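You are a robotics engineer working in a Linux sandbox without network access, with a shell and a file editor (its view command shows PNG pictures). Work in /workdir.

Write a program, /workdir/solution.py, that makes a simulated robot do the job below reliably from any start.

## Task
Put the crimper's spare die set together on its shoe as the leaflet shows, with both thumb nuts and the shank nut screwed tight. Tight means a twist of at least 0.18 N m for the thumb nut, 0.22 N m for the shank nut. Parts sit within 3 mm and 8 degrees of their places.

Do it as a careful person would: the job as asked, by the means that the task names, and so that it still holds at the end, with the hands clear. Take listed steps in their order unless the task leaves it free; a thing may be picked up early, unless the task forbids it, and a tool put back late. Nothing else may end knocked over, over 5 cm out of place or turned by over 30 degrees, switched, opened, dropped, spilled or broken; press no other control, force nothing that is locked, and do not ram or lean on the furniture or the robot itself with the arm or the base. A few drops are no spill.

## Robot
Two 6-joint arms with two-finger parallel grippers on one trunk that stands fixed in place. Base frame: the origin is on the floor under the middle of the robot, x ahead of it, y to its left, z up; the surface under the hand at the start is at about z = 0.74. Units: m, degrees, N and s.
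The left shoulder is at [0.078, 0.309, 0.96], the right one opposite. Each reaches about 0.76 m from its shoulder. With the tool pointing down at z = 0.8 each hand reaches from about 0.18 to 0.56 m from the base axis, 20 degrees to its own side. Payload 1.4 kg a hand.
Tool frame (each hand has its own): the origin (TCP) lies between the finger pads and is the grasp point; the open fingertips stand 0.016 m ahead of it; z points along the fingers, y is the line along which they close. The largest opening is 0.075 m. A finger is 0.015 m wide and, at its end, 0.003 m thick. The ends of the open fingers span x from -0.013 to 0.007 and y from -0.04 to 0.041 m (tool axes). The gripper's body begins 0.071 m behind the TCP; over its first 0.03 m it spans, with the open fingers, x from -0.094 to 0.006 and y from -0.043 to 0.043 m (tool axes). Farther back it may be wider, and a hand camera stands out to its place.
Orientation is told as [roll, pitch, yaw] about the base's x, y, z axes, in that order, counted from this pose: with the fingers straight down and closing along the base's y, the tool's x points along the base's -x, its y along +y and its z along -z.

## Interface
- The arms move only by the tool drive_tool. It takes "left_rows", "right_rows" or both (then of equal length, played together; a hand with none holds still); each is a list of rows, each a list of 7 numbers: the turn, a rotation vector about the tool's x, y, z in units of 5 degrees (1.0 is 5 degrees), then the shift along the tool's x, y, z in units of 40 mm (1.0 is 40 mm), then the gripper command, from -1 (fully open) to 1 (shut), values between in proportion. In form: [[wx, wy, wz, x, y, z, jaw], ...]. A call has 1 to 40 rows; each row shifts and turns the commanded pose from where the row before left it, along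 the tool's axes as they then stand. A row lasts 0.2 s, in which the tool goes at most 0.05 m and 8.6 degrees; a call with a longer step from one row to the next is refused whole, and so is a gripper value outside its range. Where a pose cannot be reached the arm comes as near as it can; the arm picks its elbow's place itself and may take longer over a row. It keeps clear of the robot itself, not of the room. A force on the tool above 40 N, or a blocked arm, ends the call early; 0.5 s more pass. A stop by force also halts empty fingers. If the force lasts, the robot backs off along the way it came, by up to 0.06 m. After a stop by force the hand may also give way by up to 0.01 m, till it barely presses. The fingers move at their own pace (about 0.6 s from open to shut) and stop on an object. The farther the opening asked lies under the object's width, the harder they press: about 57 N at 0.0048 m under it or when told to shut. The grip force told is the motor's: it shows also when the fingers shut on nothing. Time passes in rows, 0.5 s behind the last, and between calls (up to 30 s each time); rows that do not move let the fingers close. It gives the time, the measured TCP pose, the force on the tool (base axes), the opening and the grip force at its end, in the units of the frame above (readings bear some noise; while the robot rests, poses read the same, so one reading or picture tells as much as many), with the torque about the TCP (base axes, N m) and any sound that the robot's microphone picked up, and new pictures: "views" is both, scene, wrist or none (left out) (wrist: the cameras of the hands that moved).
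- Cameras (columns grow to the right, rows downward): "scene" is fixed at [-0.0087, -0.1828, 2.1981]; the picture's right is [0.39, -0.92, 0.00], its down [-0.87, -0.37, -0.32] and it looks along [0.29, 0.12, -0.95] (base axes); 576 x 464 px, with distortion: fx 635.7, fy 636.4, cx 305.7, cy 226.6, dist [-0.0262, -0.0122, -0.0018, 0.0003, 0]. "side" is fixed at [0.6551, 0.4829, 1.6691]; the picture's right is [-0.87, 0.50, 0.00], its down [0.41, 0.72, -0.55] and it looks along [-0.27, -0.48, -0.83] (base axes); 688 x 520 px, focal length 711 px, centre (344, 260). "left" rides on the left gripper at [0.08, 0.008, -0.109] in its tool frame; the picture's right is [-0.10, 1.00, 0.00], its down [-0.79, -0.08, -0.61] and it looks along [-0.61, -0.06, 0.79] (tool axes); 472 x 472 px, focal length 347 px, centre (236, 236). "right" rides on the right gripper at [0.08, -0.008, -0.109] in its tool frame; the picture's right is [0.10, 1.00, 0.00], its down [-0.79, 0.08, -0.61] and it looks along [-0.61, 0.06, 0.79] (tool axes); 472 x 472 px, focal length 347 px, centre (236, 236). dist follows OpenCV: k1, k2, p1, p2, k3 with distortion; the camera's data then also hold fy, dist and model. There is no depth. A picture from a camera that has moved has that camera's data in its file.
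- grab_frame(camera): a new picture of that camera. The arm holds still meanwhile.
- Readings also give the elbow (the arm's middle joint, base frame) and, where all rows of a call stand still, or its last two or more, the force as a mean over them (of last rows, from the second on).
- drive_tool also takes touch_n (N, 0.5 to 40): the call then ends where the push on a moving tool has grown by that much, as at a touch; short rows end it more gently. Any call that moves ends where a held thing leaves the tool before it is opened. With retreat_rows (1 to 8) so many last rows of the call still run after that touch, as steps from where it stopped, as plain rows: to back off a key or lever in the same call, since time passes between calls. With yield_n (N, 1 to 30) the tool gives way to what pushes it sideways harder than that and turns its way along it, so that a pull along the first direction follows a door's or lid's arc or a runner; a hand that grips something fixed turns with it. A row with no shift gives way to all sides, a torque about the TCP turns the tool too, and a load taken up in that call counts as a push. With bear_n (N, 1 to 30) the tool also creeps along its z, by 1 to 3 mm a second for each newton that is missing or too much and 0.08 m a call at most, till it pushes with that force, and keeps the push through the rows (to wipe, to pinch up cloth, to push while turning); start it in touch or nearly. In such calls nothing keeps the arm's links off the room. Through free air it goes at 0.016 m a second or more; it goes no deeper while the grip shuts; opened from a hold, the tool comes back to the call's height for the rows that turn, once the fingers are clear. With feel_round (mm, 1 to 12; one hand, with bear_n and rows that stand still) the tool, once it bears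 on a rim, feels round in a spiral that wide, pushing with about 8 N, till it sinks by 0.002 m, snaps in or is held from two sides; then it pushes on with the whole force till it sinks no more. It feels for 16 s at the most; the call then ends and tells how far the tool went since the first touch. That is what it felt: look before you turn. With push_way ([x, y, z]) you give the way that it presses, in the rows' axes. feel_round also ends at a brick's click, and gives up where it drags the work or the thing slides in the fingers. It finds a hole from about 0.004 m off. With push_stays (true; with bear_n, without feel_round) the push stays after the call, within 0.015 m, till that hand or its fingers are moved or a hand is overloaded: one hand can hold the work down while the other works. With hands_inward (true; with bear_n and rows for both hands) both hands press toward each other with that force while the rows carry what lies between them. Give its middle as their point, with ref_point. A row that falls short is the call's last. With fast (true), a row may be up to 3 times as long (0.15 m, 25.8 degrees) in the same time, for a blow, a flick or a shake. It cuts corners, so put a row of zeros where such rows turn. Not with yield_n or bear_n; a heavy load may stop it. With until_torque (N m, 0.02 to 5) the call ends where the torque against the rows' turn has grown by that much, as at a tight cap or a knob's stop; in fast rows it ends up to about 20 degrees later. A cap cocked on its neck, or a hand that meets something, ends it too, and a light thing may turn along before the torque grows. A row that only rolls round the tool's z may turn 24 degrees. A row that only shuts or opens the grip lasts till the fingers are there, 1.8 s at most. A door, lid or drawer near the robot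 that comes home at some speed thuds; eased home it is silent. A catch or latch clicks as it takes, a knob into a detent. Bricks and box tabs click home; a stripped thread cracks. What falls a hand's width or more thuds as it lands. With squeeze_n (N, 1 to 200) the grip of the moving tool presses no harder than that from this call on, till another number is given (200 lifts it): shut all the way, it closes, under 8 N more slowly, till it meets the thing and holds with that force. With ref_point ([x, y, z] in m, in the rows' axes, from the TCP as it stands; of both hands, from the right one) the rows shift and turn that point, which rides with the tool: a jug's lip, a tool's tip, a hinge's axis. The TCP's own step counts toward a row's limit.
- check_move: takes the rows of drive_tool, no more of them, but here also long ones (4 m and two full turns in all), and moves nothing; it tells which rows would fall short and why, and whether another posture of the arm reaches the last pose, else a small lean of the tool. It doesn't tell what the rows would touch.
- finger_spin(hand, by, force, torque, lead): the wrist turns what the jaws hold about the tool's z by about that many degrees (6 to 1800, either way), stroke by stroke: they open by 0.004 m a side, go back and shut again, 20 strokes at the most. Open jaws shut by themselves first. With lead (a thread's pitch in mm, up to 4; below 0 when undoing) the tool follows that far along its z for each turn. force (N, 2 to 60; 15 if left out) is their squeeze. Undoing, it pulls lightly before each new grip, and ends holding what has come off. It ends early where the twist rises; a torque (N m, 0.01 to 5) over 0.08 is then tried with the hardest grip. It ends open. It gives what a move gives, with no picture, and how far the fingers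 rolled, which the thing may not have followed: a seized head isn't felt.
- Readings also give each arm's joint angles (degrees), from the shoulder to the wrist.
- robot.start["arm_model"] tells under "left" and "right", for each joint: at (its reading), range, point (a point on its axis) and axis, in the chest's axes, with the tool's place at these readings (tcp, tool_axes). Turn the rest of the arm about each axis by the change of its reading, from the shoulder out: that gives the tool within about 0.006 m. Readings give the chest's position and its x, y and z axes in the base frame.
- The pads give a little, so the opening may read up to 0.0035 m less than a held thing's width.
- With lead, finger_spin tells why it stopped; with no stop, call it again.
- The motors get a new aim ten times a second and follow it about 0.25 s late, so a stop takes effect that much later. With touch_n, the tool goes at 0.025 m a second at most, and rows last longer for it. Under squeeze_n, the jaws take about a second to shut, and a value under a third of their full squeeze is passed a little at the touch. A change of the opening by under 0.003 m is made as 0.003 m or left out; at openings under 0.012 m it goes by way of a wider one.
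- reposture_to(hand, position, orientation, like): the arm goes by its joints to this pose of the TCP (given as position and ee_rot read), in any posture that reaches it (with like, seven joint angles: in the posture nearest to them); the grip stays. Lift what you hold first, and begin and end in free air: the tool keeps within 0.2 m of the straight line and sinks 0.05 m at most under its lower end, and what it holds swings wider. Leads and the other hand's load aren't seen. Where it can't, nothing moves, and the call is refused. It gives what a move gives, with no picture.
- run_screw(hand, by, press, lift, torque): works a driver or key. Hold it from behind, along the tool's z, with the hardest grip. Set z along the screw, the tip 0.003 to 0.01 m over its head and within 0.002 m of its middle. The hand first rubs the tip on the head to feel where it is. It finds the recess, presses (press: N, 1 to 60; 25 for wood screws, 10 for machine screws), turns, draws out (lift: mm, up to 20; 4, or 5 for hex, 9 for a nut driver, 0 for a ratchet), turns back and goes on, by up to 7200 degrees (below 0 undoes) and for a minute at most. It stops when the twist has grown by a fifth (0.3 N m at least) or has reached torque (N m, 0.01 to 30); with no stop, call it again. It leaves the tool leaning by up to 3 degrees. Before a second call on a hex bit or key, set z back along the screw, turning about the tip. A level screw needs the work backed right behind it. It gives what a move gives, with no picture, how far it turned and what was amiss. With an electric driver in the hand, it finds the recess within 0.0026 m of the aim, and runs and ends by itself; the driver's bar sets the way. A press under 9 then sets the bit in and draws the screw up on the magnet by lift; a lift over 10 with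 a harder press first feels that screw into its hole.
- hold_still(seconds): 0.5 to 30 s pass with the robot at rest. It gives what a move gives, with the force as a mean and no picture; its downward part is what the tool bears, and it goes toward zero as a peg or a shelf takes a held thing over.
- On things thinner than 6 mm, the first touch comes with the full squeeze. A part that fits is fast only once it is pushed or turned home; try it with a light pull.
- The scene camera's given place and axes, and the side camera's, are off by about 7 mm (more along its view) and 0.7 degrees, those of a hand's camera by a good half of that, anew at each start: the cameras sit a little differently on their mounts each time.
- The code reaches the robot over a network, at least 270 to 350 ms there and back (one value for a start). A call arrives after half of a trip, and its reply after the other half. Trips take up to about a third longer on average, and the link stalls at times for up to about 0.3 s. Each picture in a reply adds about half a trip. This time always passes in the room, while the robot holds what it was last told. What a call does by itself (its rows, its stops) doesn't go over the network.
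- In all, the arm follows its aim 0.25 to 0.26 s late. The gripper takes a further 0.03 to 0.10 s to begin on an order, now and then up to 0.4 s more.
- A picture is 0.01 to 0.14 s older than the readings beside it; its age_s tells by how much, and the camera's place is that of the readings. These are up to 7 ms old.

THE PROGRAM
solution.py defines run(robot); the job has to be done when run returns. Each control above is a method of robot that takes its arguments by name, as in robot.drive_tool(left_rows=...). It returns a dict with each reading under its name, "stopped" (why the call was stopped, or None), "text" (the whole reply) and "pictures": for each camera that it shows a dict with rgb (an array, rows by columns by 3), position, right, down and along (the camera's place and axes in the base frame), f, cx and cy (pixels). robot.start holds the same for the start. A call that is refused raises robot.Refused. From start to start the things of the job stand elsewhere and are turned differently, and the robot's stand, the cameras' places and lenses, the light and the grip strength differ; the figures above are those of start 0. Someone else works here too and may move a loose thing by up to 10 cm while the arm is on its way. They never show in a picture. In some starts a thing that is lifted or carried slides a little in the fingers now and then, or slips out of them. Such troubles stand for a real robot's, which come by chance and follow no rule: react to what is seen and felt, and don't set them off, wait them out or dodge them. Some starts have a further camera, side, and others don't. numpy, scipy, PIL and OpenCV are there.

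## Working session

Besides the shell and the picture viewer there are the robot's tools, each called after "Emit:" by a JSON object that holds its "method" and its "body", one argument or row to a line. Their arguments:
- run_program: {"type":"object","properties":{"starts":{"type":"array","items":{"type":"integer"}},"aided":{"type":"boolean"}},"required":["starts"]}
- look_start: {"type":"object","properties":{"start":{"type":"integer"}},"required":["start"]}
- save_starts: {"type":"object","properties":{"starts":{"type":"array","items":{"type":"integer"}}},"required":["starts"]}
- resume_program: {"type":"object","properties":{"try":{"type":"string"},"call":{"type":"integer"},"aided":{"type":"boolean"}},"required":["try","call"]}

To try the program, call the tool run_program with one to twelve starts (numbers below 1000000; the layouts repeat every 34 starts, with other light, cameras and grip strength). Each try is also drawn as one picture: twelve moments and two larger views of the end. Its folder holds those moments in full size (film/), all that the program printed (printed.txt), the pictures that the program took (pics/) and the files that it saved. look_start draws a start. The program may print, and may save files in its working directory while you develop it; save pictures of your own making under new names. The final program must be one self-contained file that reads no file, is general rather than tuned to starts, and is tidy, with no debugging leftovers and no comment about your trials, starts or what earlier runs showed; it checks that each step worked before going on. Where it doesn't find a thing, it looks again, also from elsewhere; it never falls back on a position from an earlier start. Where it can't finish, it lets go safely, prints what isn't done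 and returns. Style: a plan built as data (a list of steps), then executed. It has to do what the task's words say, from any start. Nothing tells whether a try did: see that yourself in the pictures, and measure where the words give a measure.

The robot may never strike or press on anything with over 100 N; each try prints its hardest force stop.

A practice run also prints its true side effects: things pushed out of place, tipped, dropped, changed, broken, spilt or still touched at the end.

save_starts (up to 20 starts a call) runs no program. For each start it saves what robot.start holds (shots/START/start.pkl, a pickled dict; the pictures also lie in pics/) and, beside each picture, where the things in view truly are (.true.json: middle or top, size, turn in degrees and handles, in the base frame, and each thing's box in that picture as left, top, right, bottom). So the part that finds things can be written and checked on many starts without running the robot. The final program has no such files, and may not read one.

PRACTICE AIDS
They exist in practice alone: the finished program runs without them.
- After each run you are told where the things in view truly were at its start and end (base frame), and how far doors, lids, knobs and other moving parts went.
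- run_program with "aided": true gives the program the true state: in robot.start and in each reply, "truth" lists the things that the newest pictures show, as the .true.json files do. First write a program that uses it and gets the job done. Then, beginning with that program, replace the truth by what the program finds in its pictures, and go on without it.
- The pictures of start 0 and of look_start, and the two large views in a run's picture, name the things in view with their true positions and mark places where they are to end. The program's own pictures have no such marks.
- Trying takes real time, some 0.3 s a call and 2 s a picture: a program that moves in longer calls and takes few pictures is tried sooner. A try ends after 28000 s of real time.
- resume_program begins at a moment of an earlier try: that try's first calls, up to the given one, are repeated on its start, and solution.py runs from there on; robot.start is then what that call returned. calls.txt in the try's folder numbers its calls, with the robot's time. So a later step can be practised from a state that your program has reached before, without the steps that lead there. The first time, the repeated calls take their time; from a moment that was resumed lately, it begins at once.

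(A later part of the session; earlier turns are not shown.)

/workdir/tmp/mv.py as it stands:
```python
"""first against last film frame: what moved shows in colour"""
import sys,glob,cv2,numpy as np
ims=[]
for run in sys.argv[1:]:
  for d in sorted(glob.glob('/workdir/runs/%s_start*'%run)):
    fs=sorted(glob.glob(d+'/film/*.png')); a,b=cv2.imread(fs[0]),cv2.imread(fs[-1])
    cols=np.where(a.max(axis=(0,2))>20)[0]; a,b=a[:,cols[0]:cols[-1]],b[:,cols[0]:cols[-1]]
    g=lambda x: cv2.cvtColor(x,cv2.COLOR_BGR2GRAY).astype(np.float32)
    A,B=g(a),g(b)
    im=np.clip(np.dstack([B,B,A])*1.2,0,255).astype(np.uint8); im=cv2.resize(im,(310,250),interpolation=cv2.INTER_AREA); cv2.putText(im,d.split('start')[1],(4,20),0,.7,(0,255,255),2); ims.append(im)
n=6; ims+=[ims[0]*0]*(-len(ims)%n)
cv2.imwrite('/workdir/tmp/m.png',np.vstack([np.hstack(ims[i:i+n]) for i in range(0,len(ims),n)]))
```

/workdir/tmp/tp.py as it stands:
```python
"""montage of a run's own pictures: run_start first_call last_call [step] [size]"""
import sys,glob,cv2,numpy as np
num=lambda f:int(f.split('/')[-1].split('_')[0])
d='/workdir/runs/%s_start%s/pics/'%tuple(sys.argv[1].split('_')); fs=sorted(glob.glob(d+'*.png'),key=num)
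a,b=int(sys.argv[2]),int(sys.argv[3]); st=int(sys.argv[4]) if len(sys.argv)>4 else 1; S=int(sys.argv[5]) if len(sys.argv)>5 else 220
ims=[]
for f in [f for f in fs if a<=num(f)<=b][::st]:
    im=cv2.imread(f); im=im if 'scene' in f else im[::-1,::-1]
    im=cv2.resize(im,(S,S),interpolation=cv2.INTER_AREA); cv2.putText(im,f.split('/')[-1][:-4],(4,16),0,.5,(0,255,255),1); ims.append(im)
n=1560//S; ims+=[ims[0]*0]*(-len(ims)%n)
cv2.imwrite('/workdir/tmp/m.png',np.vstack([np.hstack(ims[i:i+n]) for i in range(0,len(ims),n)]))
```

View /workdir/tmp/m.png

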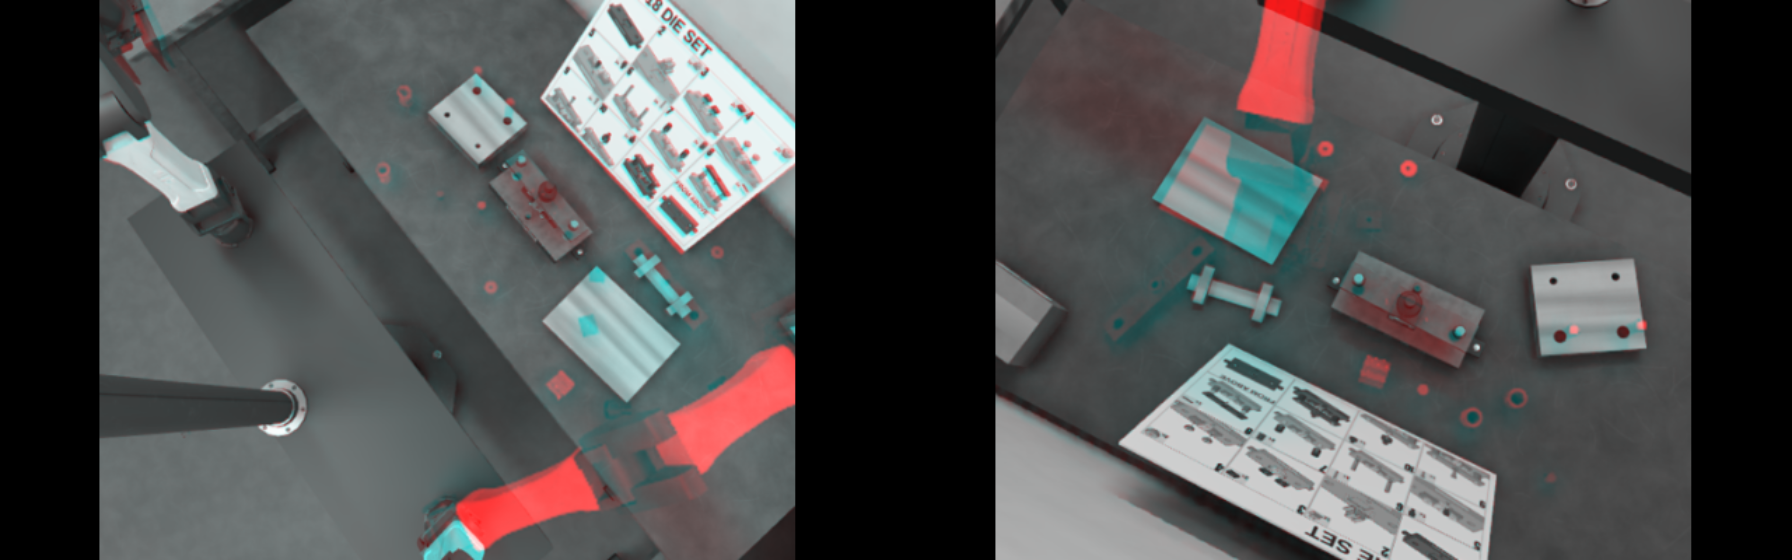

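Emit:
{"method": "run_program", "body": {
  "starts": [521,523,525,527,529,531,533,535,537,539,541,543]
}}

```text
start 521: the program ran to its end; ended at 2252 s after 1036 calls; force stops 0; side effects: none; picture: runs/053_start521/film.png
truly, at the start (base frame, m): die block middle [0.642, 0.076, 0.751], turned 126.0 degrees; die clamp middle [0.499, -0.178, 0.753], turned -57.0 degrees; guide pillar middle [0.435, 0.355, 0.794], turned -54.0 degrees; die spring middle [0.426, 0.164, 0.762], turned -11.0 degrees; die clamp middle [0.362, -0.193, 0.745], turned 36.0 degrees; guide pillar middle [0.487, 0.282, 0.794], turned -54.0 degrees; die spring middle [0.675, 0.379, 0.762], turned -42.0 degrees; strip stop pin middle [0.56, -0.038, 0.753], turned 29.0 degrees; punch plate middle [0.544, -0.324, 0.75], turned -170.0 degrees; curling punch middle [0.369, 0.047, 0.763], turned 133.0 degrees; thumb nut middle [0.442, 0.088, 0.747], turned -92.0 degrees; thumb nut middle [0.391, -0.337, 0.747], turned -138.0 degrees; shank nut middle [0.359, -0.049, 0.757], turned 17.0 degrees; pin holder middle [0.429, 0.296, 0.754], turned -54.0 degrees; die parts board middle [0.491, -0.177, 0.744], turned -93.0 degrees
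truly, at the end (base frame, m): die block middle [0.537, 0.07, 0.769], turned -90.0 degrees; die clamp middle [0.537, 0.102, 0.769], turned -90.0 degrees; guide pillar middle [0.536, -0.006, 0.79], turned -44.0 degrees; die spring middle [0.538, 0.146, 0.786], turned -29.0 degrees; die clamp middle [0.537, 0.039, 0.769], turned 92.0 degrees; guide pillar middle [0.538, 0.146, 0.79], turned -56.0 degrees; die spring middle [0.536, -0.006, 0.786], turned -82.0 degrees; strip stop pin middle [0.5, 0.07, 0.764], turned -47.0 degrees; punch plate middle [0.537, 0.071, 0.819], turned -92.0 degrees; curling punch middle [0.537, 0.071, 0.815], turned 173.0 degrees; thumb nut middle [0.537, 0.101, 0.781], turned 9.0 degrees; thumb nut middle [0.537, 0.039, 0.781], turned -171.0 degrees; shank nut middle [0.537, 0.071, 0.843], turned 89.0 degrees
done: die block in its pocket
done: clamp on the left stud
done: clamp on the right stud
done: thumb nut tight on the left stud
done: thumb nut tight on the right stud
done: stop pin in the front hole
done: pillar in the left hole
done: pillar in the right hole
done: spring over the left pillar
done: spring over the right pillar
done: punch plate on the pillars
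done: punch through the boss
done: shank nut tight on the boss

start 523: the program ran to its end; ended at 1882 s after 880 calls; force stops 0; side effects: none; picture: runs/053_start523/film.png
truly, at the start (base frame, m): die block middle [0.292, -0.31, 0.751], turned -156.0 degrees; die clamp middle [0.397, -0.151, 0.745], turned 171.0 degrees; guide pillar middle [0.444, 0.321, 0.794], turned -58.0 degrees; die spring middle [0.581, -0.115, 0.762], turned 155.0 degrees; die clamp middle [0.29, -0.162, 0.745], turned -1.0 degrees; guide pillar middle [0.492, 0.245, 0.794], turned -58.0 degrees; die spring middle [0.588, 0.019, 0.762], turned 113.0 degrees; strip stop pin middle [0.44, 0.125, 0.753], turned -87.0 degrees; punch plate middle [0.455, -0.459, 0.756], turned -129.0 degrees; curling punch middle [0.506, 0.279, 0.763], turned 110.0 degrees; thumb nut middle [0.349, 0.106, 0.747], turned 155.0 degrees; thumb nut middle [0.292, -0.366, 0.747], turned 12.0 degrees; shank nut middle [0.363, -0.277, 0.765], turned 157.0 degrees; die parts board middle [0.429, -0.307, 0.744], turned -99.0 degrees; pin holder middle [0.434, 0.262, 0.754], turned -58.0 degrees; plate rest middle [0.567, -0.295, 0.747], turned -90.0 degrees
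truly, at the end (base frame, m): die block middle [0.487, -0.03, 0.769], turned -90.0 degrees; die clamp middle [0.487, 0.001, 0.769], turned -88.0 degrees; guide pillar middle [0.486, -0.106, 0.79], turned -170.0 degrees; die spring middle [0.486, -0.106, 0.786], turned -130.0 degrees; die clamp middle [0.487, -0.061, 0.769], turned 91.0 degrees; guide pillar middle [0.488, 0.046, 0.79], turned -79.0 degrees; die spring middle [0.488, 0.046, 0.786], turned 112.0 degrees; strip stop pin middle [0.45, -0.03, 0.764], turned -62.0 degrees; punch plate middle [0.487, -0.029, 0.819], turned -92.0 degrees; thumb nut middle [0.487, 0.001, 0.781], turned 143.0 degrees; thumb nut middle [0.487, -0.061, 0.781], turned -49.0 degrees; shank nut middle [0.487, -0.029, 0.843], turned 17.0 degrees
done: die block in its pocket
done: clamp on the left stud
clamp on the right stud: the clamp is not where it was
done: clamp on the right stud
done: thumb nut tight on the left stud
done: thumb nut tight on the right stud
done: stop pin in the front hole
done: pillar in the left hole
done: pillar in the right hole
done: spring over the left pillar
done: spring over the right pillar
done: punch plate on the pillars
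done: punch through the boss
done: shank nut tight on the boss

start 525: the program ran to its end; ended at 2255 s after 1020 calls; force stops 0; side effects: none; picture: runs/053_start525/film.png
truly, at the start (base frame, m): die block middle [0.48, -0.264, 0.759], turned 83.0 degrees; die clamp middle [0.431, 0.063, 0.745], turned 135.0 degrees; guide pillar middle [0.611, 0.377, 0.794], turned -60.0 degrees; die spring middle [0.678, 0.056, 0.762], turned 23.0 degrees; die clamp middle [0.711, -0.317, 0.745], turned -159.0 degrees; guide pillar middle [0.657, 0.299, 0.794], turned -60.0 degrees; die spring middle [0.393, 0.292, 0.762], turned -43.0 degrees; strip stop pin middle [0.414, 0.171, 0.753], turned 103.0 degrees; punch plate middle [0.498, -0.058, 0.756], turned -177.0 degrees; curling punch middle [0.48, 0.279, 0.763], turned 123.0 degrees; thumb nut middle [0.449, -0.159, 0.755], turned -4.0 degrees; thumb nut middle [0.395, -0.226, 0.747], turned -97.0 degrees; shank nut middle [0.412, -0.306, 0.757], turned -122.0 degrees; die parts board middle [0.522, -0.195, 0.744], turned -90.0 degrees; plate rest middle [0.667, -0.195, 0.747], turned -90.0 degrees
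truly, at the end (base frame, m): die block middle [0.587, 0.071, 0.769], turned 90.0 degrees; die clamp middle [0.587, 0.102, 0.769], turned 89.0 degrees; guide pillar middle [0.586, -0.006, 0.79], turned -87.0 degrees; die spring middle [0.588, 0.146, 0.786], turned 15.0 degrees; die clamp middle [0.587, 0.039, 0.769], turned 90.0 degrees; guide pillar middle [0.588, 0.146, 0.79], turned -80.0 degrees; die spring middle [0.586, -0.006, 0.786], turned -83.0 degrees; strip stop pin middle [0.55, 0.071, 0.764], turned 165.0 degrees; punch plate middle [0.587, 0.071, 0.819], turned -92.0 degrees; curling punch middle [0.587, 0.07, 0.815], turned 91.0 degrees; thumb nut middle [0.587, 0.101, 0.781], turned -13.0 degrees; thumb nut middle [0.587, 0.039, 0.781], turned -104.0 degrees; shank nut middle [0.587, 0.071, 0.843], turned 162.0 degrees
done: die block in its pocket
done: clamp on the left stud
done: clamp on the right stud
done: thumb nut tight on the left stud
done: thumb nut tight on the right stud
done: stop pin in the front hole
done: pillar in the left hole
done: pillar in the right hole
done: spring over the left pillar
spring over the right pillar: the spring is not where it was
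done: spring over the right pillar
done: punch plate on the pillars
done: punch through the boss
done: shank nut tight on the boss

start 527: the program ran to its end; ended at 2016 s after 936 calls; force stops 0; side effects: none; picture: runs/053_start527/film.png
truly, at the start (base frame, m): die block middle [0.457, -0.112, 0.756], turned 59.0 degrees; die clamp middle [0.269, -0.245, 0.753], turned -164.0 degrees; guide pillar middle [0.346, 0.288, 0.794], turned -88.0 degrees; die spring middle [0.515, 0.15, 0.762], turned -80.0 degrees; die clamp middle [0.668, -0.3, 0.745], turned -12.0 degrees; guide pillar middle [0.349, 0.198, 0.794], turned -88.0 degrees; die spring middle [0.452, 0.337, 0.762], turned 61.0 degrees; strip stop pin middle [0.241, 0.089, 0.753], turned 7.0 degrees; punch plate middle [0.52, -0.36, 0.75], turned -178.0 degrees; curling punch middle [0.409, 0.408, 0.763], turned 34.0 degrees; thumb nut middle [0.274, -0.07, 0.747], turned -164.0 degrees; thumb nut middle [0.429, -0.427, 0.747], turned 9.0 degrees; shank nut middle [0.327, 0.025, 0.757], turned 5.0 degrees; pin holder middle [0.308, 0.241, 0.754], turned -88.0 degrees; die parts board middle [0.329, -0.233, 0.744], turned -81.0 degrees; plate rest middle [0.517, -0.245, 0.747], turned -90.0 degrees
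truly, at the end (base frame, m): die block middle [0.437, 0.02, 0.769], turned 90.0 degrees; die clamp middle [0.438, 0.051, 0.769], turned -89.0 degrees; guide pillar middle [0.436, -0.056, 0.79], turned 137.0 degrees; die spring middle [0.438, 0.096, 0.786], turned -36.0 degrees; die clamp middle [0.436, -0.011, 0.769], turned 90.0 degrees; guide pillar middle [0.438, 0.096, 0.79], turned -34.0 degrees; die spring middle [0.436, -0.055, 0.786], turned 24.0 degrees; strip stop pin middle [0.4, 0.02, 0.764], turned -53.0 degrees; punch plate middle [0.437, 0.021, 0.819], turned -92.0 degrees; curling punch middle [0.437, 0.021, 0.815], turned -141.0 degrees; thumb nut middle [0.437, 0.051, 0.781], turned 112.0 degrees; thumb nut middle [0.437, -0.011, 0.781], turned 102.0 degrees; shank nut middle [0.437, 0.021, 0.843], turned 135.0 degrees; pin holder middle [0.308, 0.241, 0.754], turned -88.0 degrees
done: die block in its pocket
clamp on the left stud: the left arm stopped: stopped in row 3 (left hand): the held thing left the tool; the commanded pose is now the measured one
done: clamp on the left stud
done: clamp on the right stud
thumb nut tight on the left stud: the left arm stopped: stopped in row 11 (left hand): the held thing left the tool; the commanded pose is now the measured one
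done: thumb nut tight on the left stud
done: thumb nut tight on the right stud
done: stop pin in the front hole
done: pillar in the left hole
done: pillar in the right hole
done: spring over the left pillar
done: spring over the right pillar
done: punch plate on the pillars
done: punch through the boss
done: shank nut tight on the boss

start 529: the program ran to its end; ended at 2164 s after 1008 calls; force stops 0; side effects: none; picture: runs/053_start529/film.png
truly, at the start (base frame, m): die block middle [0.239, -0.137, 0.751], turned 97.0 degrees; die clamp middle [0.286, 0.056, 0.745], turned -54.0 degrees; guide pillar middle [0.424, 0.316, 0.794], turned -94.0 degrees; die spring middle [0.494, 0.209, 0.762], turned 44.0 degrees; die clamp middle [0.283, -0.316, 0.75], turned 29.0 degrees; guide pillar middle [0.418, 0.226, 0.794], turned -94.0 degrees; die spring middle [0.597, 0.397, 0.762], turned 67.0 degrees; strip stop pin middle [0.333, 0.054, 0.753], turned -161.0 degrees; punch plate middle [0.569, -0.273, 0.76], turned 19.0 degrees; curling punch middle [0.516, 0.31, 0.763], turned -86.0 degrees; thumb nut middle [0.324, 0.145, 0.747], turned -49.0 degrees; thumb nut middle [0.323, -0.023, 0.747], turned 174.0 degrees; shank nut middle [0.269, -0.043, 0.757], turned -17.0 degrees; pin holder middle [0.381, 0.274, 0.754], turned -94.0 degrees; die parts board middle [0.372, -0.245, 0.744], turned -90.0 degrees; plate rest middle [0.526, -0.256, 0.747], turned -88.0 degrees
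truly, at the end (base frame, m): die block middle [0.437, 0.02, 0.769], turned 90.0 degrees; die clamp middle [0.437, 0.052, 0.769], turned -90.0 degrees; guide pillar middle [0.436, -0.056, 0.79], turned -136.0 degrees; die spring middle [0.438, 0.096, 0.786], turned -33.0 degrees; die clamp middle [0.437, -0.01, 0.769], turned 90.0 degrees; guide pillar middle [0.438, 0.096, 0.79], turned -123.0 degrees; die spring middle [0.436, -0.056, 0.786], turned 5.0 degrees; strip stop pin middle [0.4, 0.02, 0.764], turned -67.0 degrees; punch plate middle [0.437, 0.02, 0.819], turned 88.0 degrees; curling punch middle [0.437, 0.02, 0.815], turned -138.0 degrees; thumb nut middle [0.437, -0.011, 0.781], turned -67.0 degrees; thumb nut middle [0.437, 0.051, 0.781], turned 97.0 degrees; shank nut middle [0.437, 0.02, 0.843], turned 141.0 degrees
done: die block in its pocket
done: clamp on the left stud
done: clamp on the right stud
done: thumb nut tight on the left stud
thumb nut tight on the right stud: the fingers do not get round the thumb nut
done: thumb nut tight on the right stud
done: stop pin in the front hole
done: pillar in the left hole
done: pillar in the right hole
done: spring over the left pillar
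done: spring over the right pillar
done: punch plate on the pillars
done: punch through the boss
done: shank nut tight on the boss

start 531: the program ran to its end; ended at 1843 s after 819 calls; force stops 0; side effects: none; picture: runs/053_start531/film.png
truly, at the start (base frame, m): die block middle [0.335, 0.166, 0.751], turned 141.0 degrees; die clamp middle [0.466, -0.348, 0.745], turned 105.0 degrees; guide pillar middle [0.442, 0.38, 0.794], turned -94.0 degrees; die spring middle [0.517, 0.32, 0.762], turned -75.0 degrees; die clamp middle [0.454, -0.233, 0.751], turned -70.0 degrees; guide pillar middle [0.436, 0.291, 0.794], turned -94.0 degrees; die spring middle [0.511, 0.487, 0.762], turned -9.0 degrees; strip stop pin middle [0.484, 0.447, 0.753], turned 133.0 degrees; punch plate middle [0.585, -0.173, 0.757], turned -151.0 degrees; curling punch middle [0.273, 0.216, 0.763], turned 148.0 degrees; thumb nut middle [0.281, 0.004, 0.747], turned -106.0 degrees; thumb nut middle [0.439, -0.043, 0.755], turned 173.0 degrees; shank nut middle [0.361, -0.119, 0.765], turned 81.0 degrees; pin holder middle [0.399, 0.338, 0.754], turned -94.0 degrees; die parts board middle [0.372, -0.145, 0.744], turned -90.0 degrees; plate rest middle [0.521, -0.118, 0.747], turned -96.0 degrees
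truly, at the end (base frame, m): die block middle [0.437, 0.12, 0.769], turned 90.0 degrees; die clamp middle [0.437, 0.089, 0.769], turned -90.0 degrees; guide pillar middle [0.436, 0.044, 0.79], turned 180.0 degrees; die spring middle [0.438, 0.196, 0.786], turned -180.0 degrees; die clamp middle [0.437, 0.15, 0.769], turned 90.0 degrees; guide pillar middle [0.438, 0.196, 0.79], turned -79.0 degrees; die spring middle [0.436, 0.044, 0.786], turned -103.0 degrees; strip stop pin middle [0.4, 0.12, 0.764], turned 74.0 degrees; punch plate middle [0.437, 0.12, 0.819], turned -92.0 degrees; curling punch middle [0.437, 0.12, 0.815], turned 12.0 degrees; thumb nut middle [0.437, 0.089, 0.781], turned -122.0 degrees; thumb nut middle [0.437, 0.151, 0.781], turned -168.0 degrees; shank nut middle [0.437, 0.12, 0.843], turned -126.0 degrees; pin holder middle [0.399, 0.338, 0.754], turned -94.0 degrees
die block in its pocket: the die block is not where it was
done: die block in its pocket
done: clamp on the left stud
done: clamp on the right stud
done: thumb nut tight on the left stud
done: thumb nut tight on the right stud
done: stop pin in the front hole
done: pillar in the left hole
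done: pillar in the right hole
done: spring over the left pillar
done: spring over the right pillar
done: punch plate on the pillars
done: punch through the boss
done: shank nut tight on the boss

start 533: the program ran to its end; ended at 1850 s after 879 calls; force stops 0; side effects: none; picture: runs/053_start533/film.png
truly, at the start (base frame, m): die block middle [0.461, -0.388, 0.751], turned -23.0 degrees; die clamp middle [0.552, -0.415, 0.745], turned 154.0 degrees; guide pillar middle [0.387, 0.326, 0.794], turned -74.0 degrees; die spring middle [0.383, 0.131, 0.762], turned -47.0 degrees; die clamp middle [0.299, -0.142, 0.745], turned 33.0 degrees; guide pillar middle [0.412, 0.24, 0.794], turned -74.0 degrees; die spring middle [0.511, 0.355, 0.762], turned -47.0 degrees; strip stop pin middle [0.506, 0.139, 0.753], turned 50.0 degrees; punch plate middle [0.339, -0.374, 0.755], turned -72.0 degrees; curling punch middle [0.527, 0.255, 0.763], turned -49.0 degrees; thumb nut middle [0.346, 0.045, 0.747], turned -61.0 degrees; thumb nut middle [0.359, -0.04, 0.747], turned 51.0 degrees; shank nut middle [0.366, -0.175, 0.765], turned 54.0 degrees; pin holder middle [0.361, 0.272, 0.754], turned -74.0 degrees; die parts board middle [0.422, -0.245, 0.744], turned -90.0 degrees; plate rest middle [0.567, -0.245, 0.747], turned -90.0 degrees
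truly, at the end (base frame, m): die block middle [0.487, 0.021, 0.769], turned -90.0 degrees; die clamp middle [0.487, -0.011, 0.769], turned -90.0 degrees; guide pillar middle [0.486, -0.056, 0.79], turned -46.0 degrees; die spring middle [0.488, 0.097, 0.786], turned -64.0 degrees; die clamp middle [0.487, 0.052, 0.769], turned 90.0 degrees; guide pillar middle [0.488, 0.096, 0.79], turned -88.0 degrees; die spring middle [0.486, -0.056, 0.786], turned -93.0 degrees; strip stop pin middle [0.45, 0.02, 0.764], turned 136.0 degrees; punch plate middle [0.487, 0.021, 0.819], turned 88.0 degrees; curling punch middle [0.487, 0.02, 0.815], turned -110.0 degrees; thumb nut middle [0.487, 0.051, 0.781], turned -139.0 degrees; thumb nut middle [0.487, -0.011, 0.781], turned 22.0 degrees; shank nut middle [0.487, 0.021, 0.843], turned -153.0 degrees; pin holder middle [0.361, 0.272, 0.754], turned -74.0 degrees
done: die block in its pocket
done: clamp on the left stud
done: clamp on the right stud
done: thumb nut tight on the left stud
done: thumb nut tight on the right stud
done: stop pin in the front hole
done: pillar in the left hole
done: pillar in the right hole
done: spring over the left pillar
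done: spring over the right pillar
done: punch plate on the pillars
done: punch through the boss
done: shank nut tight on the boss

start 535: the program ran to its end; ended at 2227 s after 1003 calls; force stops 0; side effects: none; picture: runs/053_start535/film.png
truly, at the start (base frame, m): die block middle [0.443, -0.228, 0.759], turned 46.0 degrees; die clamp middle [0.71, -0.247, 0.745], turned -157.0 degrees; guide pillar middle [0.502, 0.344, 0.794], turned -93.0 degrees; die spring middle [0.35, 0.285, 0.762], turned -138.0 degrees; die clamp middle [0.552, -0.439, 0.745], turned -117.0 degrees; guide pillar middle [0.497, 0.255, 0.794], turned -93.0 degrees; die spring middle [0.429, -0.077, 0.762], turned -11.0 degrees; strip stop pin middle [0.662, 0.022, 0.753], turned 40.0 degrees; punch plate middle [0.572, -0.262, 0.764], turned -96.0 degrees; curling punch middle [0.602, 0.347, 0.763], turned 141.0 degrees; thumb nut middle [0.608, 0.081, 0.747], turned -22.0 degrees; thumb nut middle [0.615, -0.108, 0.747], turned 76.0 degrees; shank nut middle [0.502, -0.323, 0.765], turned -84.0 degrees; pin holder middle [0.46, 0.302, 0.754], turned -93.0 degrees; die parts board middle [0.462, -0.242, 0.744], turned -79.0 degrees
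truly, at the end (base frame, m): die block middle [0.537, 0.02, 0.769], turned 90.0 degrees; die clamp middle [0.537, 0.051, 0.769], turned -90.0 degrees; guide pillar middle [0.536, -0.056, 0.79], turned -124.0 degrees; die spring middle [0.536, -0.056, 0.786], turned 105.0 degrees; die clamp middle [0.537, -0.011, 0.769], turned -90.0 degrees; guide pillar middle [0.537, 0.096, 0.79], turned -102.0 degrees; die spring middle [0.536, 0.096, 0.786], turned -24.0 degrees; strip stop pin middle [0.5, 0.02, 0.764], turned 61.0 degrees; punch plate middle [0.536, 0.021, 0.819], turned -91.0 degrees; curling punch middle [0.536, 0.021, 0.815], turned 109.0 degrees; thumb nut middle [0.537, 0.051, 0.781], turned -86.0 degrees; thumb nut middle [0.537, -0.011, 0.781], turned 115.0 degrees; shank nut middle [0.536, 0.021, 0.843], turned -144.0 degrees
done: die block in its pocket
done: clamp on the left stud
done: clamp on the right stud
done: thumb nut tight on the left stud
done: thumb nut tight on the right stud
done: stop pin in the front hole
done: pillar in the left hole
done: pillar in the right hole
done: spring over the left pillar
done: spring over the right pillar
done: punch plate on the pillars
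done: punch through the boss
done: shank nut tight on the boss

start 537: the program ran to its end; ended at 2008 s after 916 calls; force stops 0; side effects: none; picture: runs/053_start537/film.png
truly, at the start (base frame, m): die block middle [0.324, -0.391, 0.757], turned -77.0 degrees; die clamp middle [0.562, -0.506, 0.745], turned 75.0 degrees; guide pillar middle [0.51, 0.272, 0.794], turned -111.0 degrees; die spring middle [0.587, 0.038, 0.762], turned 68.0 degrees; die clamp middle [0.383, -0.23, 0.753], turned 113.0 degrees; guide pillar middle [0.479, 0.187, 0.794], turned -111.0 degrees; die spring middle [0.329, -0.022, 0.762], turned -95.0 degrees; strip stop pin middle [0.416, 0.076, 0.753], turned 73.0 degrees; punch plate middle [0.632, -0.342, 0.761], turned -40.0 degrees; curling punch middle [0.684, 0.348, 0.763], turned -121.0 degrees; thumb nut middle [0.358, 0.043, 0.747], turned 15.0 degrees; thumb nut middle [0.333, -0.111, 0.747], turned -6.0 degrees; shank nut middle [0.529, -0.157, 0.757], turned -168.0 degrees; die parts board middle [0.39, -0.286, 0.744], turned -103.0 degrees; pin holder middle [0.457, 0.243, 0.754], turned -111.0 degrees; plate rest middle [0.574, -0.295, 0.747], turned -80.0 degrees
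truly, at the end (base frame, m): die block middle [0.487, -0.03, 0.769], turned -90.0 degrees; die clamp middle [0.487, -0.062, 0.769], turned -90.0 degrees; guide pillar middle [0.486, -0.106, 0.79], turned -148.0 degrees; die spring middle [0.488, 0.046, 0.786], turned 56.0 degrees; die clamp middle [0.487, 0.001, 0.769], turned -91.0 degrees; guide pillar middle [0.488, 0.046, 0.79], turned -124.0 degrees; die spring middle [0.486, -0.106, 0.786], turned -96.0 degrees; strip stop pin middle [0.45, -0.03, 0.764], turned 89.0 degrees; punch plate middle [0.487, -0.029, 0.819], turned 88.0 degrees; curling punch middle [0.487, -0.029, 0.815], turned -174.0 degrees; thumb nut middle [0.487, 0.001, 0.781], turned -21.0 degrees; thumb nut middle [0.487, -0.061, 0.781], turned 52.0 degrees; shank nut middle [0.487, -0.029, 0.843], turned -25.0 degrees
done: die block in its pocket
done: clamp on the left stud
done: clamp on the right stud
done: thumb nut tight on the left stud
done: thumb nut tight on the right stud
done: stop pin in the front hole
done: pillar in the left hole
done: pillar in the right hole
done: spring over the left pillar
spring over the right pillar: the spring is not where it was
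done: spring over the right pillar
done: punch plate on the pillars
done: punch through the boss
done: shank nut tight on the boss

start 539: the program ran to its end; ended at 1852 s after 865 calls; force stops 0; side effects: none; picture: runs/053_start539/film.png
truly, at the start (base frame, m): die block middle [0.342, -0.045, 0.751], turned -156.0 degrees; die clamp middle [0.429, -0.217, 0.753], turned -79.0 degrees; guide pillar middle [0.395, 0.278, 0.794], turned -97.0 degrees; die spring middle [0.475, 0.401, 0.762], turned -138.0 degrees; die clamp middle [0.262, -0.365, 0.745], turned -132.0 degrees; guide pillar middle [0.384, 0.189, 0.794], turned -97.0 degrees; die spring middle [0.487, 0.229, 0.762], turned 52.0 degrees; strip stop pin middle [0.625, 0.287, 0.753], turned -139.0 degrees; punch plate middle [0.276, -0.028, 0.75], turned -92.0 degrees; curling punch middle [0.338, 0.103, 0.763], turned 145.0 degrees; thumb nut middle [0.351, 0.057, 0.747], turned -9.0 degrees; thumb nut middle [0.535, 0.017, 0.747], turned -5.0 degrees; shank nut middle [0.272, -0.158, 0.757], turned 87.0 degrees; pin holder middle [0.35, 0.238, 0.754], turned -97.0 degrees; die parts board middle [0.372, -0.245, 0.744], turned -90.0 degrees; plate rest middle [0.517, -0.245, 0.747], turned -90.0 degrees
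truly, at the end (base frame, m): die block middle [0.437, 0.02, 0.769], turned 90.0 degrees; die clamp middle [0.437, 0.051, 0.769], turned -90.0 degrees; guide pillar middle [0.436, -0.055, 0.79], turned -79.0 degrees; die spring middle [0.436, -0.055, 0.786], turned -175.0 degrees; die clamp middle [0.437, -0.011, 0.769], turned -90.0 degrees; guide pillar middle [0.438, 0.097, 0.79], turned -79.0 degrees; die spring middle [0.438, 0.097, 0.786], turned 33.0 degrees; strip stop pin middle [0.4, 0.02, 0.764], turned -143.0 degrees; punch plate middle [0.437, 0.021, 0.819], turned -91.0 degrees; curling punch middle [0.437, 0.021, 0.815], turned 174.0 degrees; thumb nut middle [0.437, 0.051, 0.781], turned 16.0 degrees; thumb nut middle [0.437, -0.011, 0.781], turned 34.0 degrees; shank nut middle [0.437, 0.021, 0.843], turned 46.0 degrees
die block in its pocket: the die block is not where it was
done: die block in its pocket
done: clamp on the left stud
done: clamp on the right stud
done: thumb nut tight on the left stud
done: thumb nut tight on the right stud
done: stop pin in the front hole
done: pillar in the left hole
done: pillar in the right hole
done: spring over the left pillar
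done: spring over the right pillar
done: punch plate on the pillars
done: punch through the boss
done: shank nut tight on the boss

start 541: the program ran to its end; ended at 1915 s after 907 calls; force stops 0; side effects: none; picture: runs/053_start541/film.png
truly, at the start (base frame, m): die block middle [0.355, -0.352, 0.751], turned -75.0 degrees; die clamp middle [0.292, -0.153, 0.745], turned -7.0 degrees; guide pillar middle [0.54, 0.378, 0.794], turned -88.0 degrees; die spring middle [0.34, 0.103, 0.762], turned -175.0 degrees; die clamp middle [0.576, 0.022, 0.745], turned -31.0 degrees; guide pillar middle [0.542, 0.288, 0.794], turned -88.0 degrees; die spring middle [0.295, 0.323, 0.762], turned -16.0 degrees; strip stop pin middle [0.355, 0.038, 0.753], turned 134.0 degrees; punch plate middle [0.512, -0.371, 0.758], turned -121.0 degrees; curling punch middle [0.709, 0.348, 0.763], turned 178.0 degrees; thumb nut middle [0.667, -0.214, 0.747], turned -133.0 degrees; thumb nut middle [0.372, -0.195, 0.755], turned 101.0 degrees; shank nut middle [0.324, -0.083, 0.757], turned -180.0 degrees; die parts board middle [0.422, -0.195, 0.744], turned -90.0 degrees; pin holder middle [0.501, 0.332, 0.754], turned -88.0 degrees; plate rest middle [0.551, -0.247, 0.747], turned -98.0 degrees
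truly, at the end (base frame, m): die block middle [0.487, 0.07, 0.769], turned 90.0 degrees; die clamp middle [0.488, 0.039, 0.769], turned -90.0 degrees; guide pillar middle [0.486, -0.006, 0.79], turned -123.0 degrees; die spring middle [0.488, 0.147, 0.786], turned 170.0 degrees; die clamp middle [0.486, 0.102, 0.769], turned -91.0 degrees; guide pillar middle [0.488, 0.146, 0.79], turned -101.0 degrees; die spring middle [0.486, -0.005, 0.786], turned 42.0 degrees; strip stop pin middle [0.45, 0.07, 0.764], turned 168.0 degrees; punch plate middle [0.487, 0.071, 0.819], turned -91.0 degrees; curling punch middle [0.488, 0.071, 0.815], turned 167.0 degrees; thumb nut middle [0.487, 0.039, 0.781], turned -60.0 degrees; thumb nut middle [0.487, 0.101, 0.781], turned 85.0 degrees; shank nut middle [0.487, 0.071, 0.843], turned 136.0 degrees
done: die block in its pocket
done: clamp on the left stud
done: clamp on the right stud
done: thumb nut tight on the left stud
done: thumb nut tight on the right stud
done: stop pin in the front hole
done: pillar in the left hole
done: pillar in the right hole
done: spring over the left pillar
done: spring over the right pillar
done: punch plate on the pillars
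done: punch through the boss
done: shank nut tight on the boss

start 543: the program ran to its end; ended at 2238 s after 1020 calls; force stops 0; side effects: none; picture: runs/053_start543/film.png
truly, at the start (base frame, m): die block middle [0.346, -0.327, 0.751], turned -132.0 degrees; die clamp middle [0.478, -0.405, 0.751], turned 179.0 degrees; guide pillar middle [0.517, 0.316, 0.794], turned -76.0 degrees; die spring middle [0.449, 0.08, 0.762], turned -72.0 degrees; die clamp middle [0.59, -0.468, 0.745], turned -41.0 degrees; guide pillar middle [0.538, 0.229, 0.794], turned -76.0 degrees; die spring middle [0.757, 0.319, 0.762], turned 66.0 degrees; strip stop pin middle [0.403, -0.156, 0.753], turned -78.0 degrees; punch plate middle [0.591, -0.272, 0.764], turned 94.0 degrees; curling punch middle [0.613, 0.213, 0.763], turned 5.0 degrees; thumb nut middle [0.471, -0.145, 0.747], turned 160.0 degrees; thumb nut middle [0.44, 0.018, 0.747], turned -159.0 degrees; shank nut middle [0.358, -0.163, 0.757], turned 35.0 degrees; die parts board middle [0.472, -0.295, 0.744], turned -90.0 degrees; pin holder middle [0.489, 0.263, 0.754], turned -76.0 degrees; plate rest middle [0.616, -0.283, 0.747], turned -78.0 degrees
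truly, at the end (base frame, m): die block middle [0.537, -0.03, 0.769], turned -90.0 degrees; die clamp middle [0.536, 0.002, 0.769], turned -90.0 degrees; guide pillar middle [0.536, -0.106, 0.79], turned -101.0 degrees; die spring middle [0.538, 0.046, 0.786], turned -85.0 degrees; die clamp middle [0.537, -0.061, 0.769], turned 90.0 degrees; guide pillar middle [0.538, 0.046, 0.79], turned -96.0 degrees; die spring middle [0.536, -0.106, 0.786], turned 20.0 degrees; strip stop pin middle [0.5, -0.03, 0.764], turned -79.0 degrees; punch plate middle [0.537, -0.03, 0.819], turned 88.0 degrees; curling punch middle [0.537, -0.029, 0.815], turned -33.0 degrees; thumb nut middle [0.537, -0.061, 0.781], turned 171.0 degrees; thumb nut middle [0.537, 0.001, 0.781], turned 179.0 degrees; shank nut middle [0.537, -0.03, 0.843], turned 165.0 degrees
done: die block in its pocket
done: clamp on the left stud
done: clamp on the right stud
done: thumb nut tight on the left stud
done: thumb nut tight on the right stud
done: stop pin in the front hole
done: pillar in the left hole
done: pillar in the right hole
done: spring over the left pillar
done: spring over the right pillar
done: punch plate on the pillars
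done: punch through the boss
done: shank nut tight on the boss
```

```bash
cd /workdir && python tmp/mv.py 053 && cp tmp/m.png tmp/mv053.png; python tmp/tp.py 053_523 790 930 2 260 && cp tmp/m.png tmp/m523.png; md5sum solution.py runs/053_start543/solution.py runs/052_start506/solution.py; grep -nE "dev\(|dev_|truth|pickle|open\(|imwrite|np\.save|np\.load" solution.py | head; grep -n "#" solution.py | grep -v "# ----" | head; head -30 solution.py; echo; grep -hE "left the tool|has slipped" runs/05[23]_start*/printed.txt | wc -l; grep -cE "left the tool|has slipped" runs/05[23]_start*/printed.txt | grep -v ":0"
```

```text
c3a9148e2a6b899cce24eb1eb2892135  solution.py
c3a9148e2a6b899cce24eb1eb2892135  runs/053_start543/solution.py
c3a9148e2a6b899cce24eb1eb2892135  runs/052_start506/solution.py
"""Put the crimper's die set together on its shoe.

The hand cameras measure every part by fitting its edges.  One Kalman filter holds those
measurements together with the errors of the arms' readings.  A planner picks hands and grips
(setting a part down in between where it has to be turned over or passed on), and each step of
PLAN is checked in a picture before the next begins.
"""
import heapq
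import itertools
from contextlib import suppress
from dataclasses import dataclass, field, replace
from functools import cached_property, partial

import cv2
import numpy as np
from scipy.spatial import ConvexHull
from scipy.spatial.transform import Rotation

MM = 0.001
DEG = np.pi / 180
TABLE = 0.74
X, Y, Z = np.eye(3)
CHANCE = np.random.default_rng(0)


class Trouble(Exception):
    """Something did not go as meant; the step may be tried anew."""


class Lost(Trouble):

11
runs/052_start506/printed.txt:1
runs/052_start513/printed.txt:3
runs/052_start514/printed.txt:2
runs/052_start519/printed.txt:2
runs/052_start520/printed.txt:1
runs/053_start527/printed.txt:2
```

View /workdir/tmp/mv053.png

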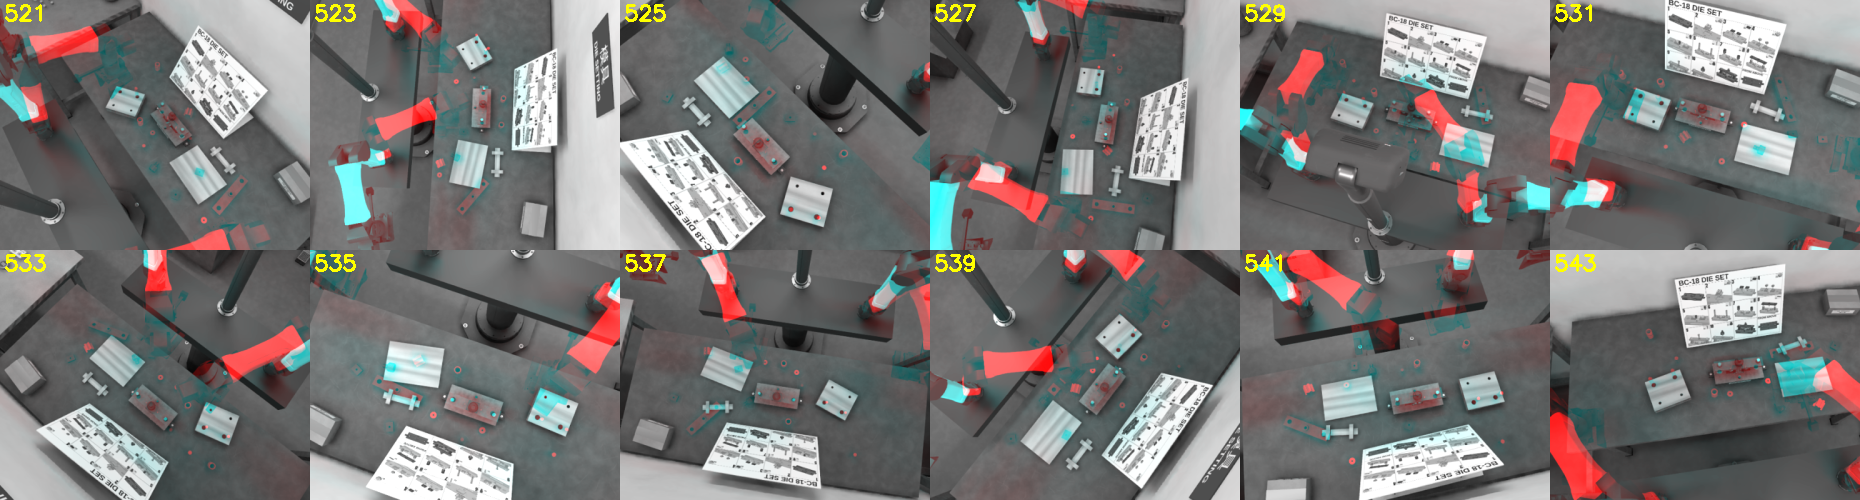

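View /workdir/tmp/m523.png

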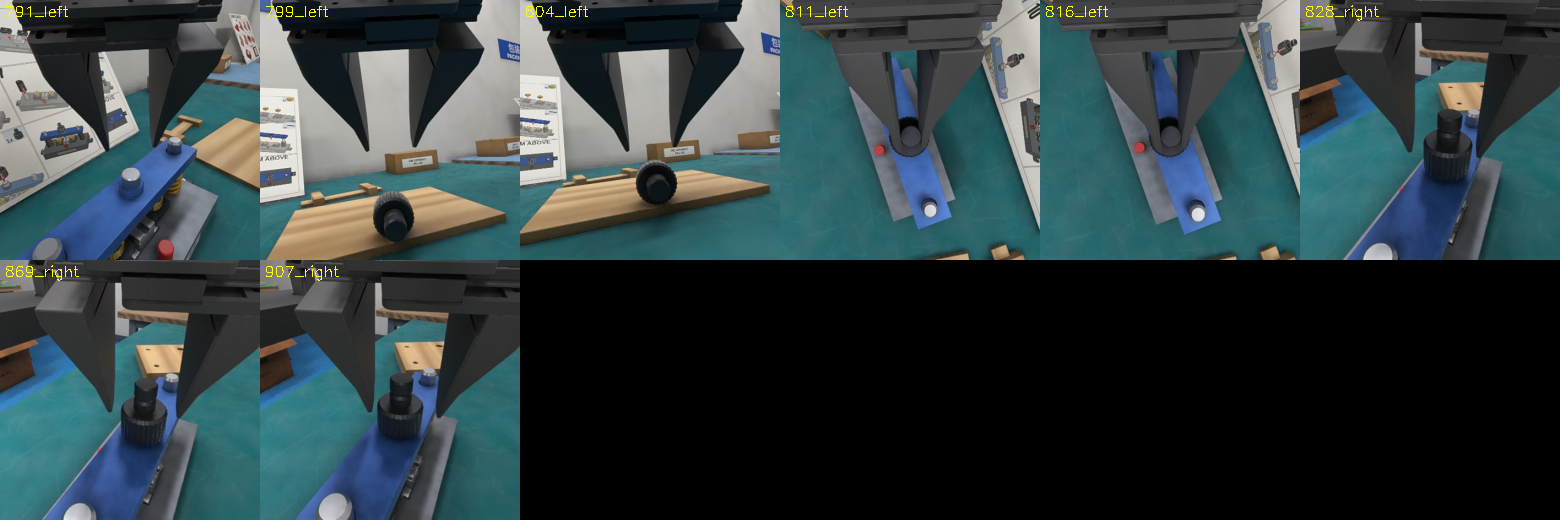

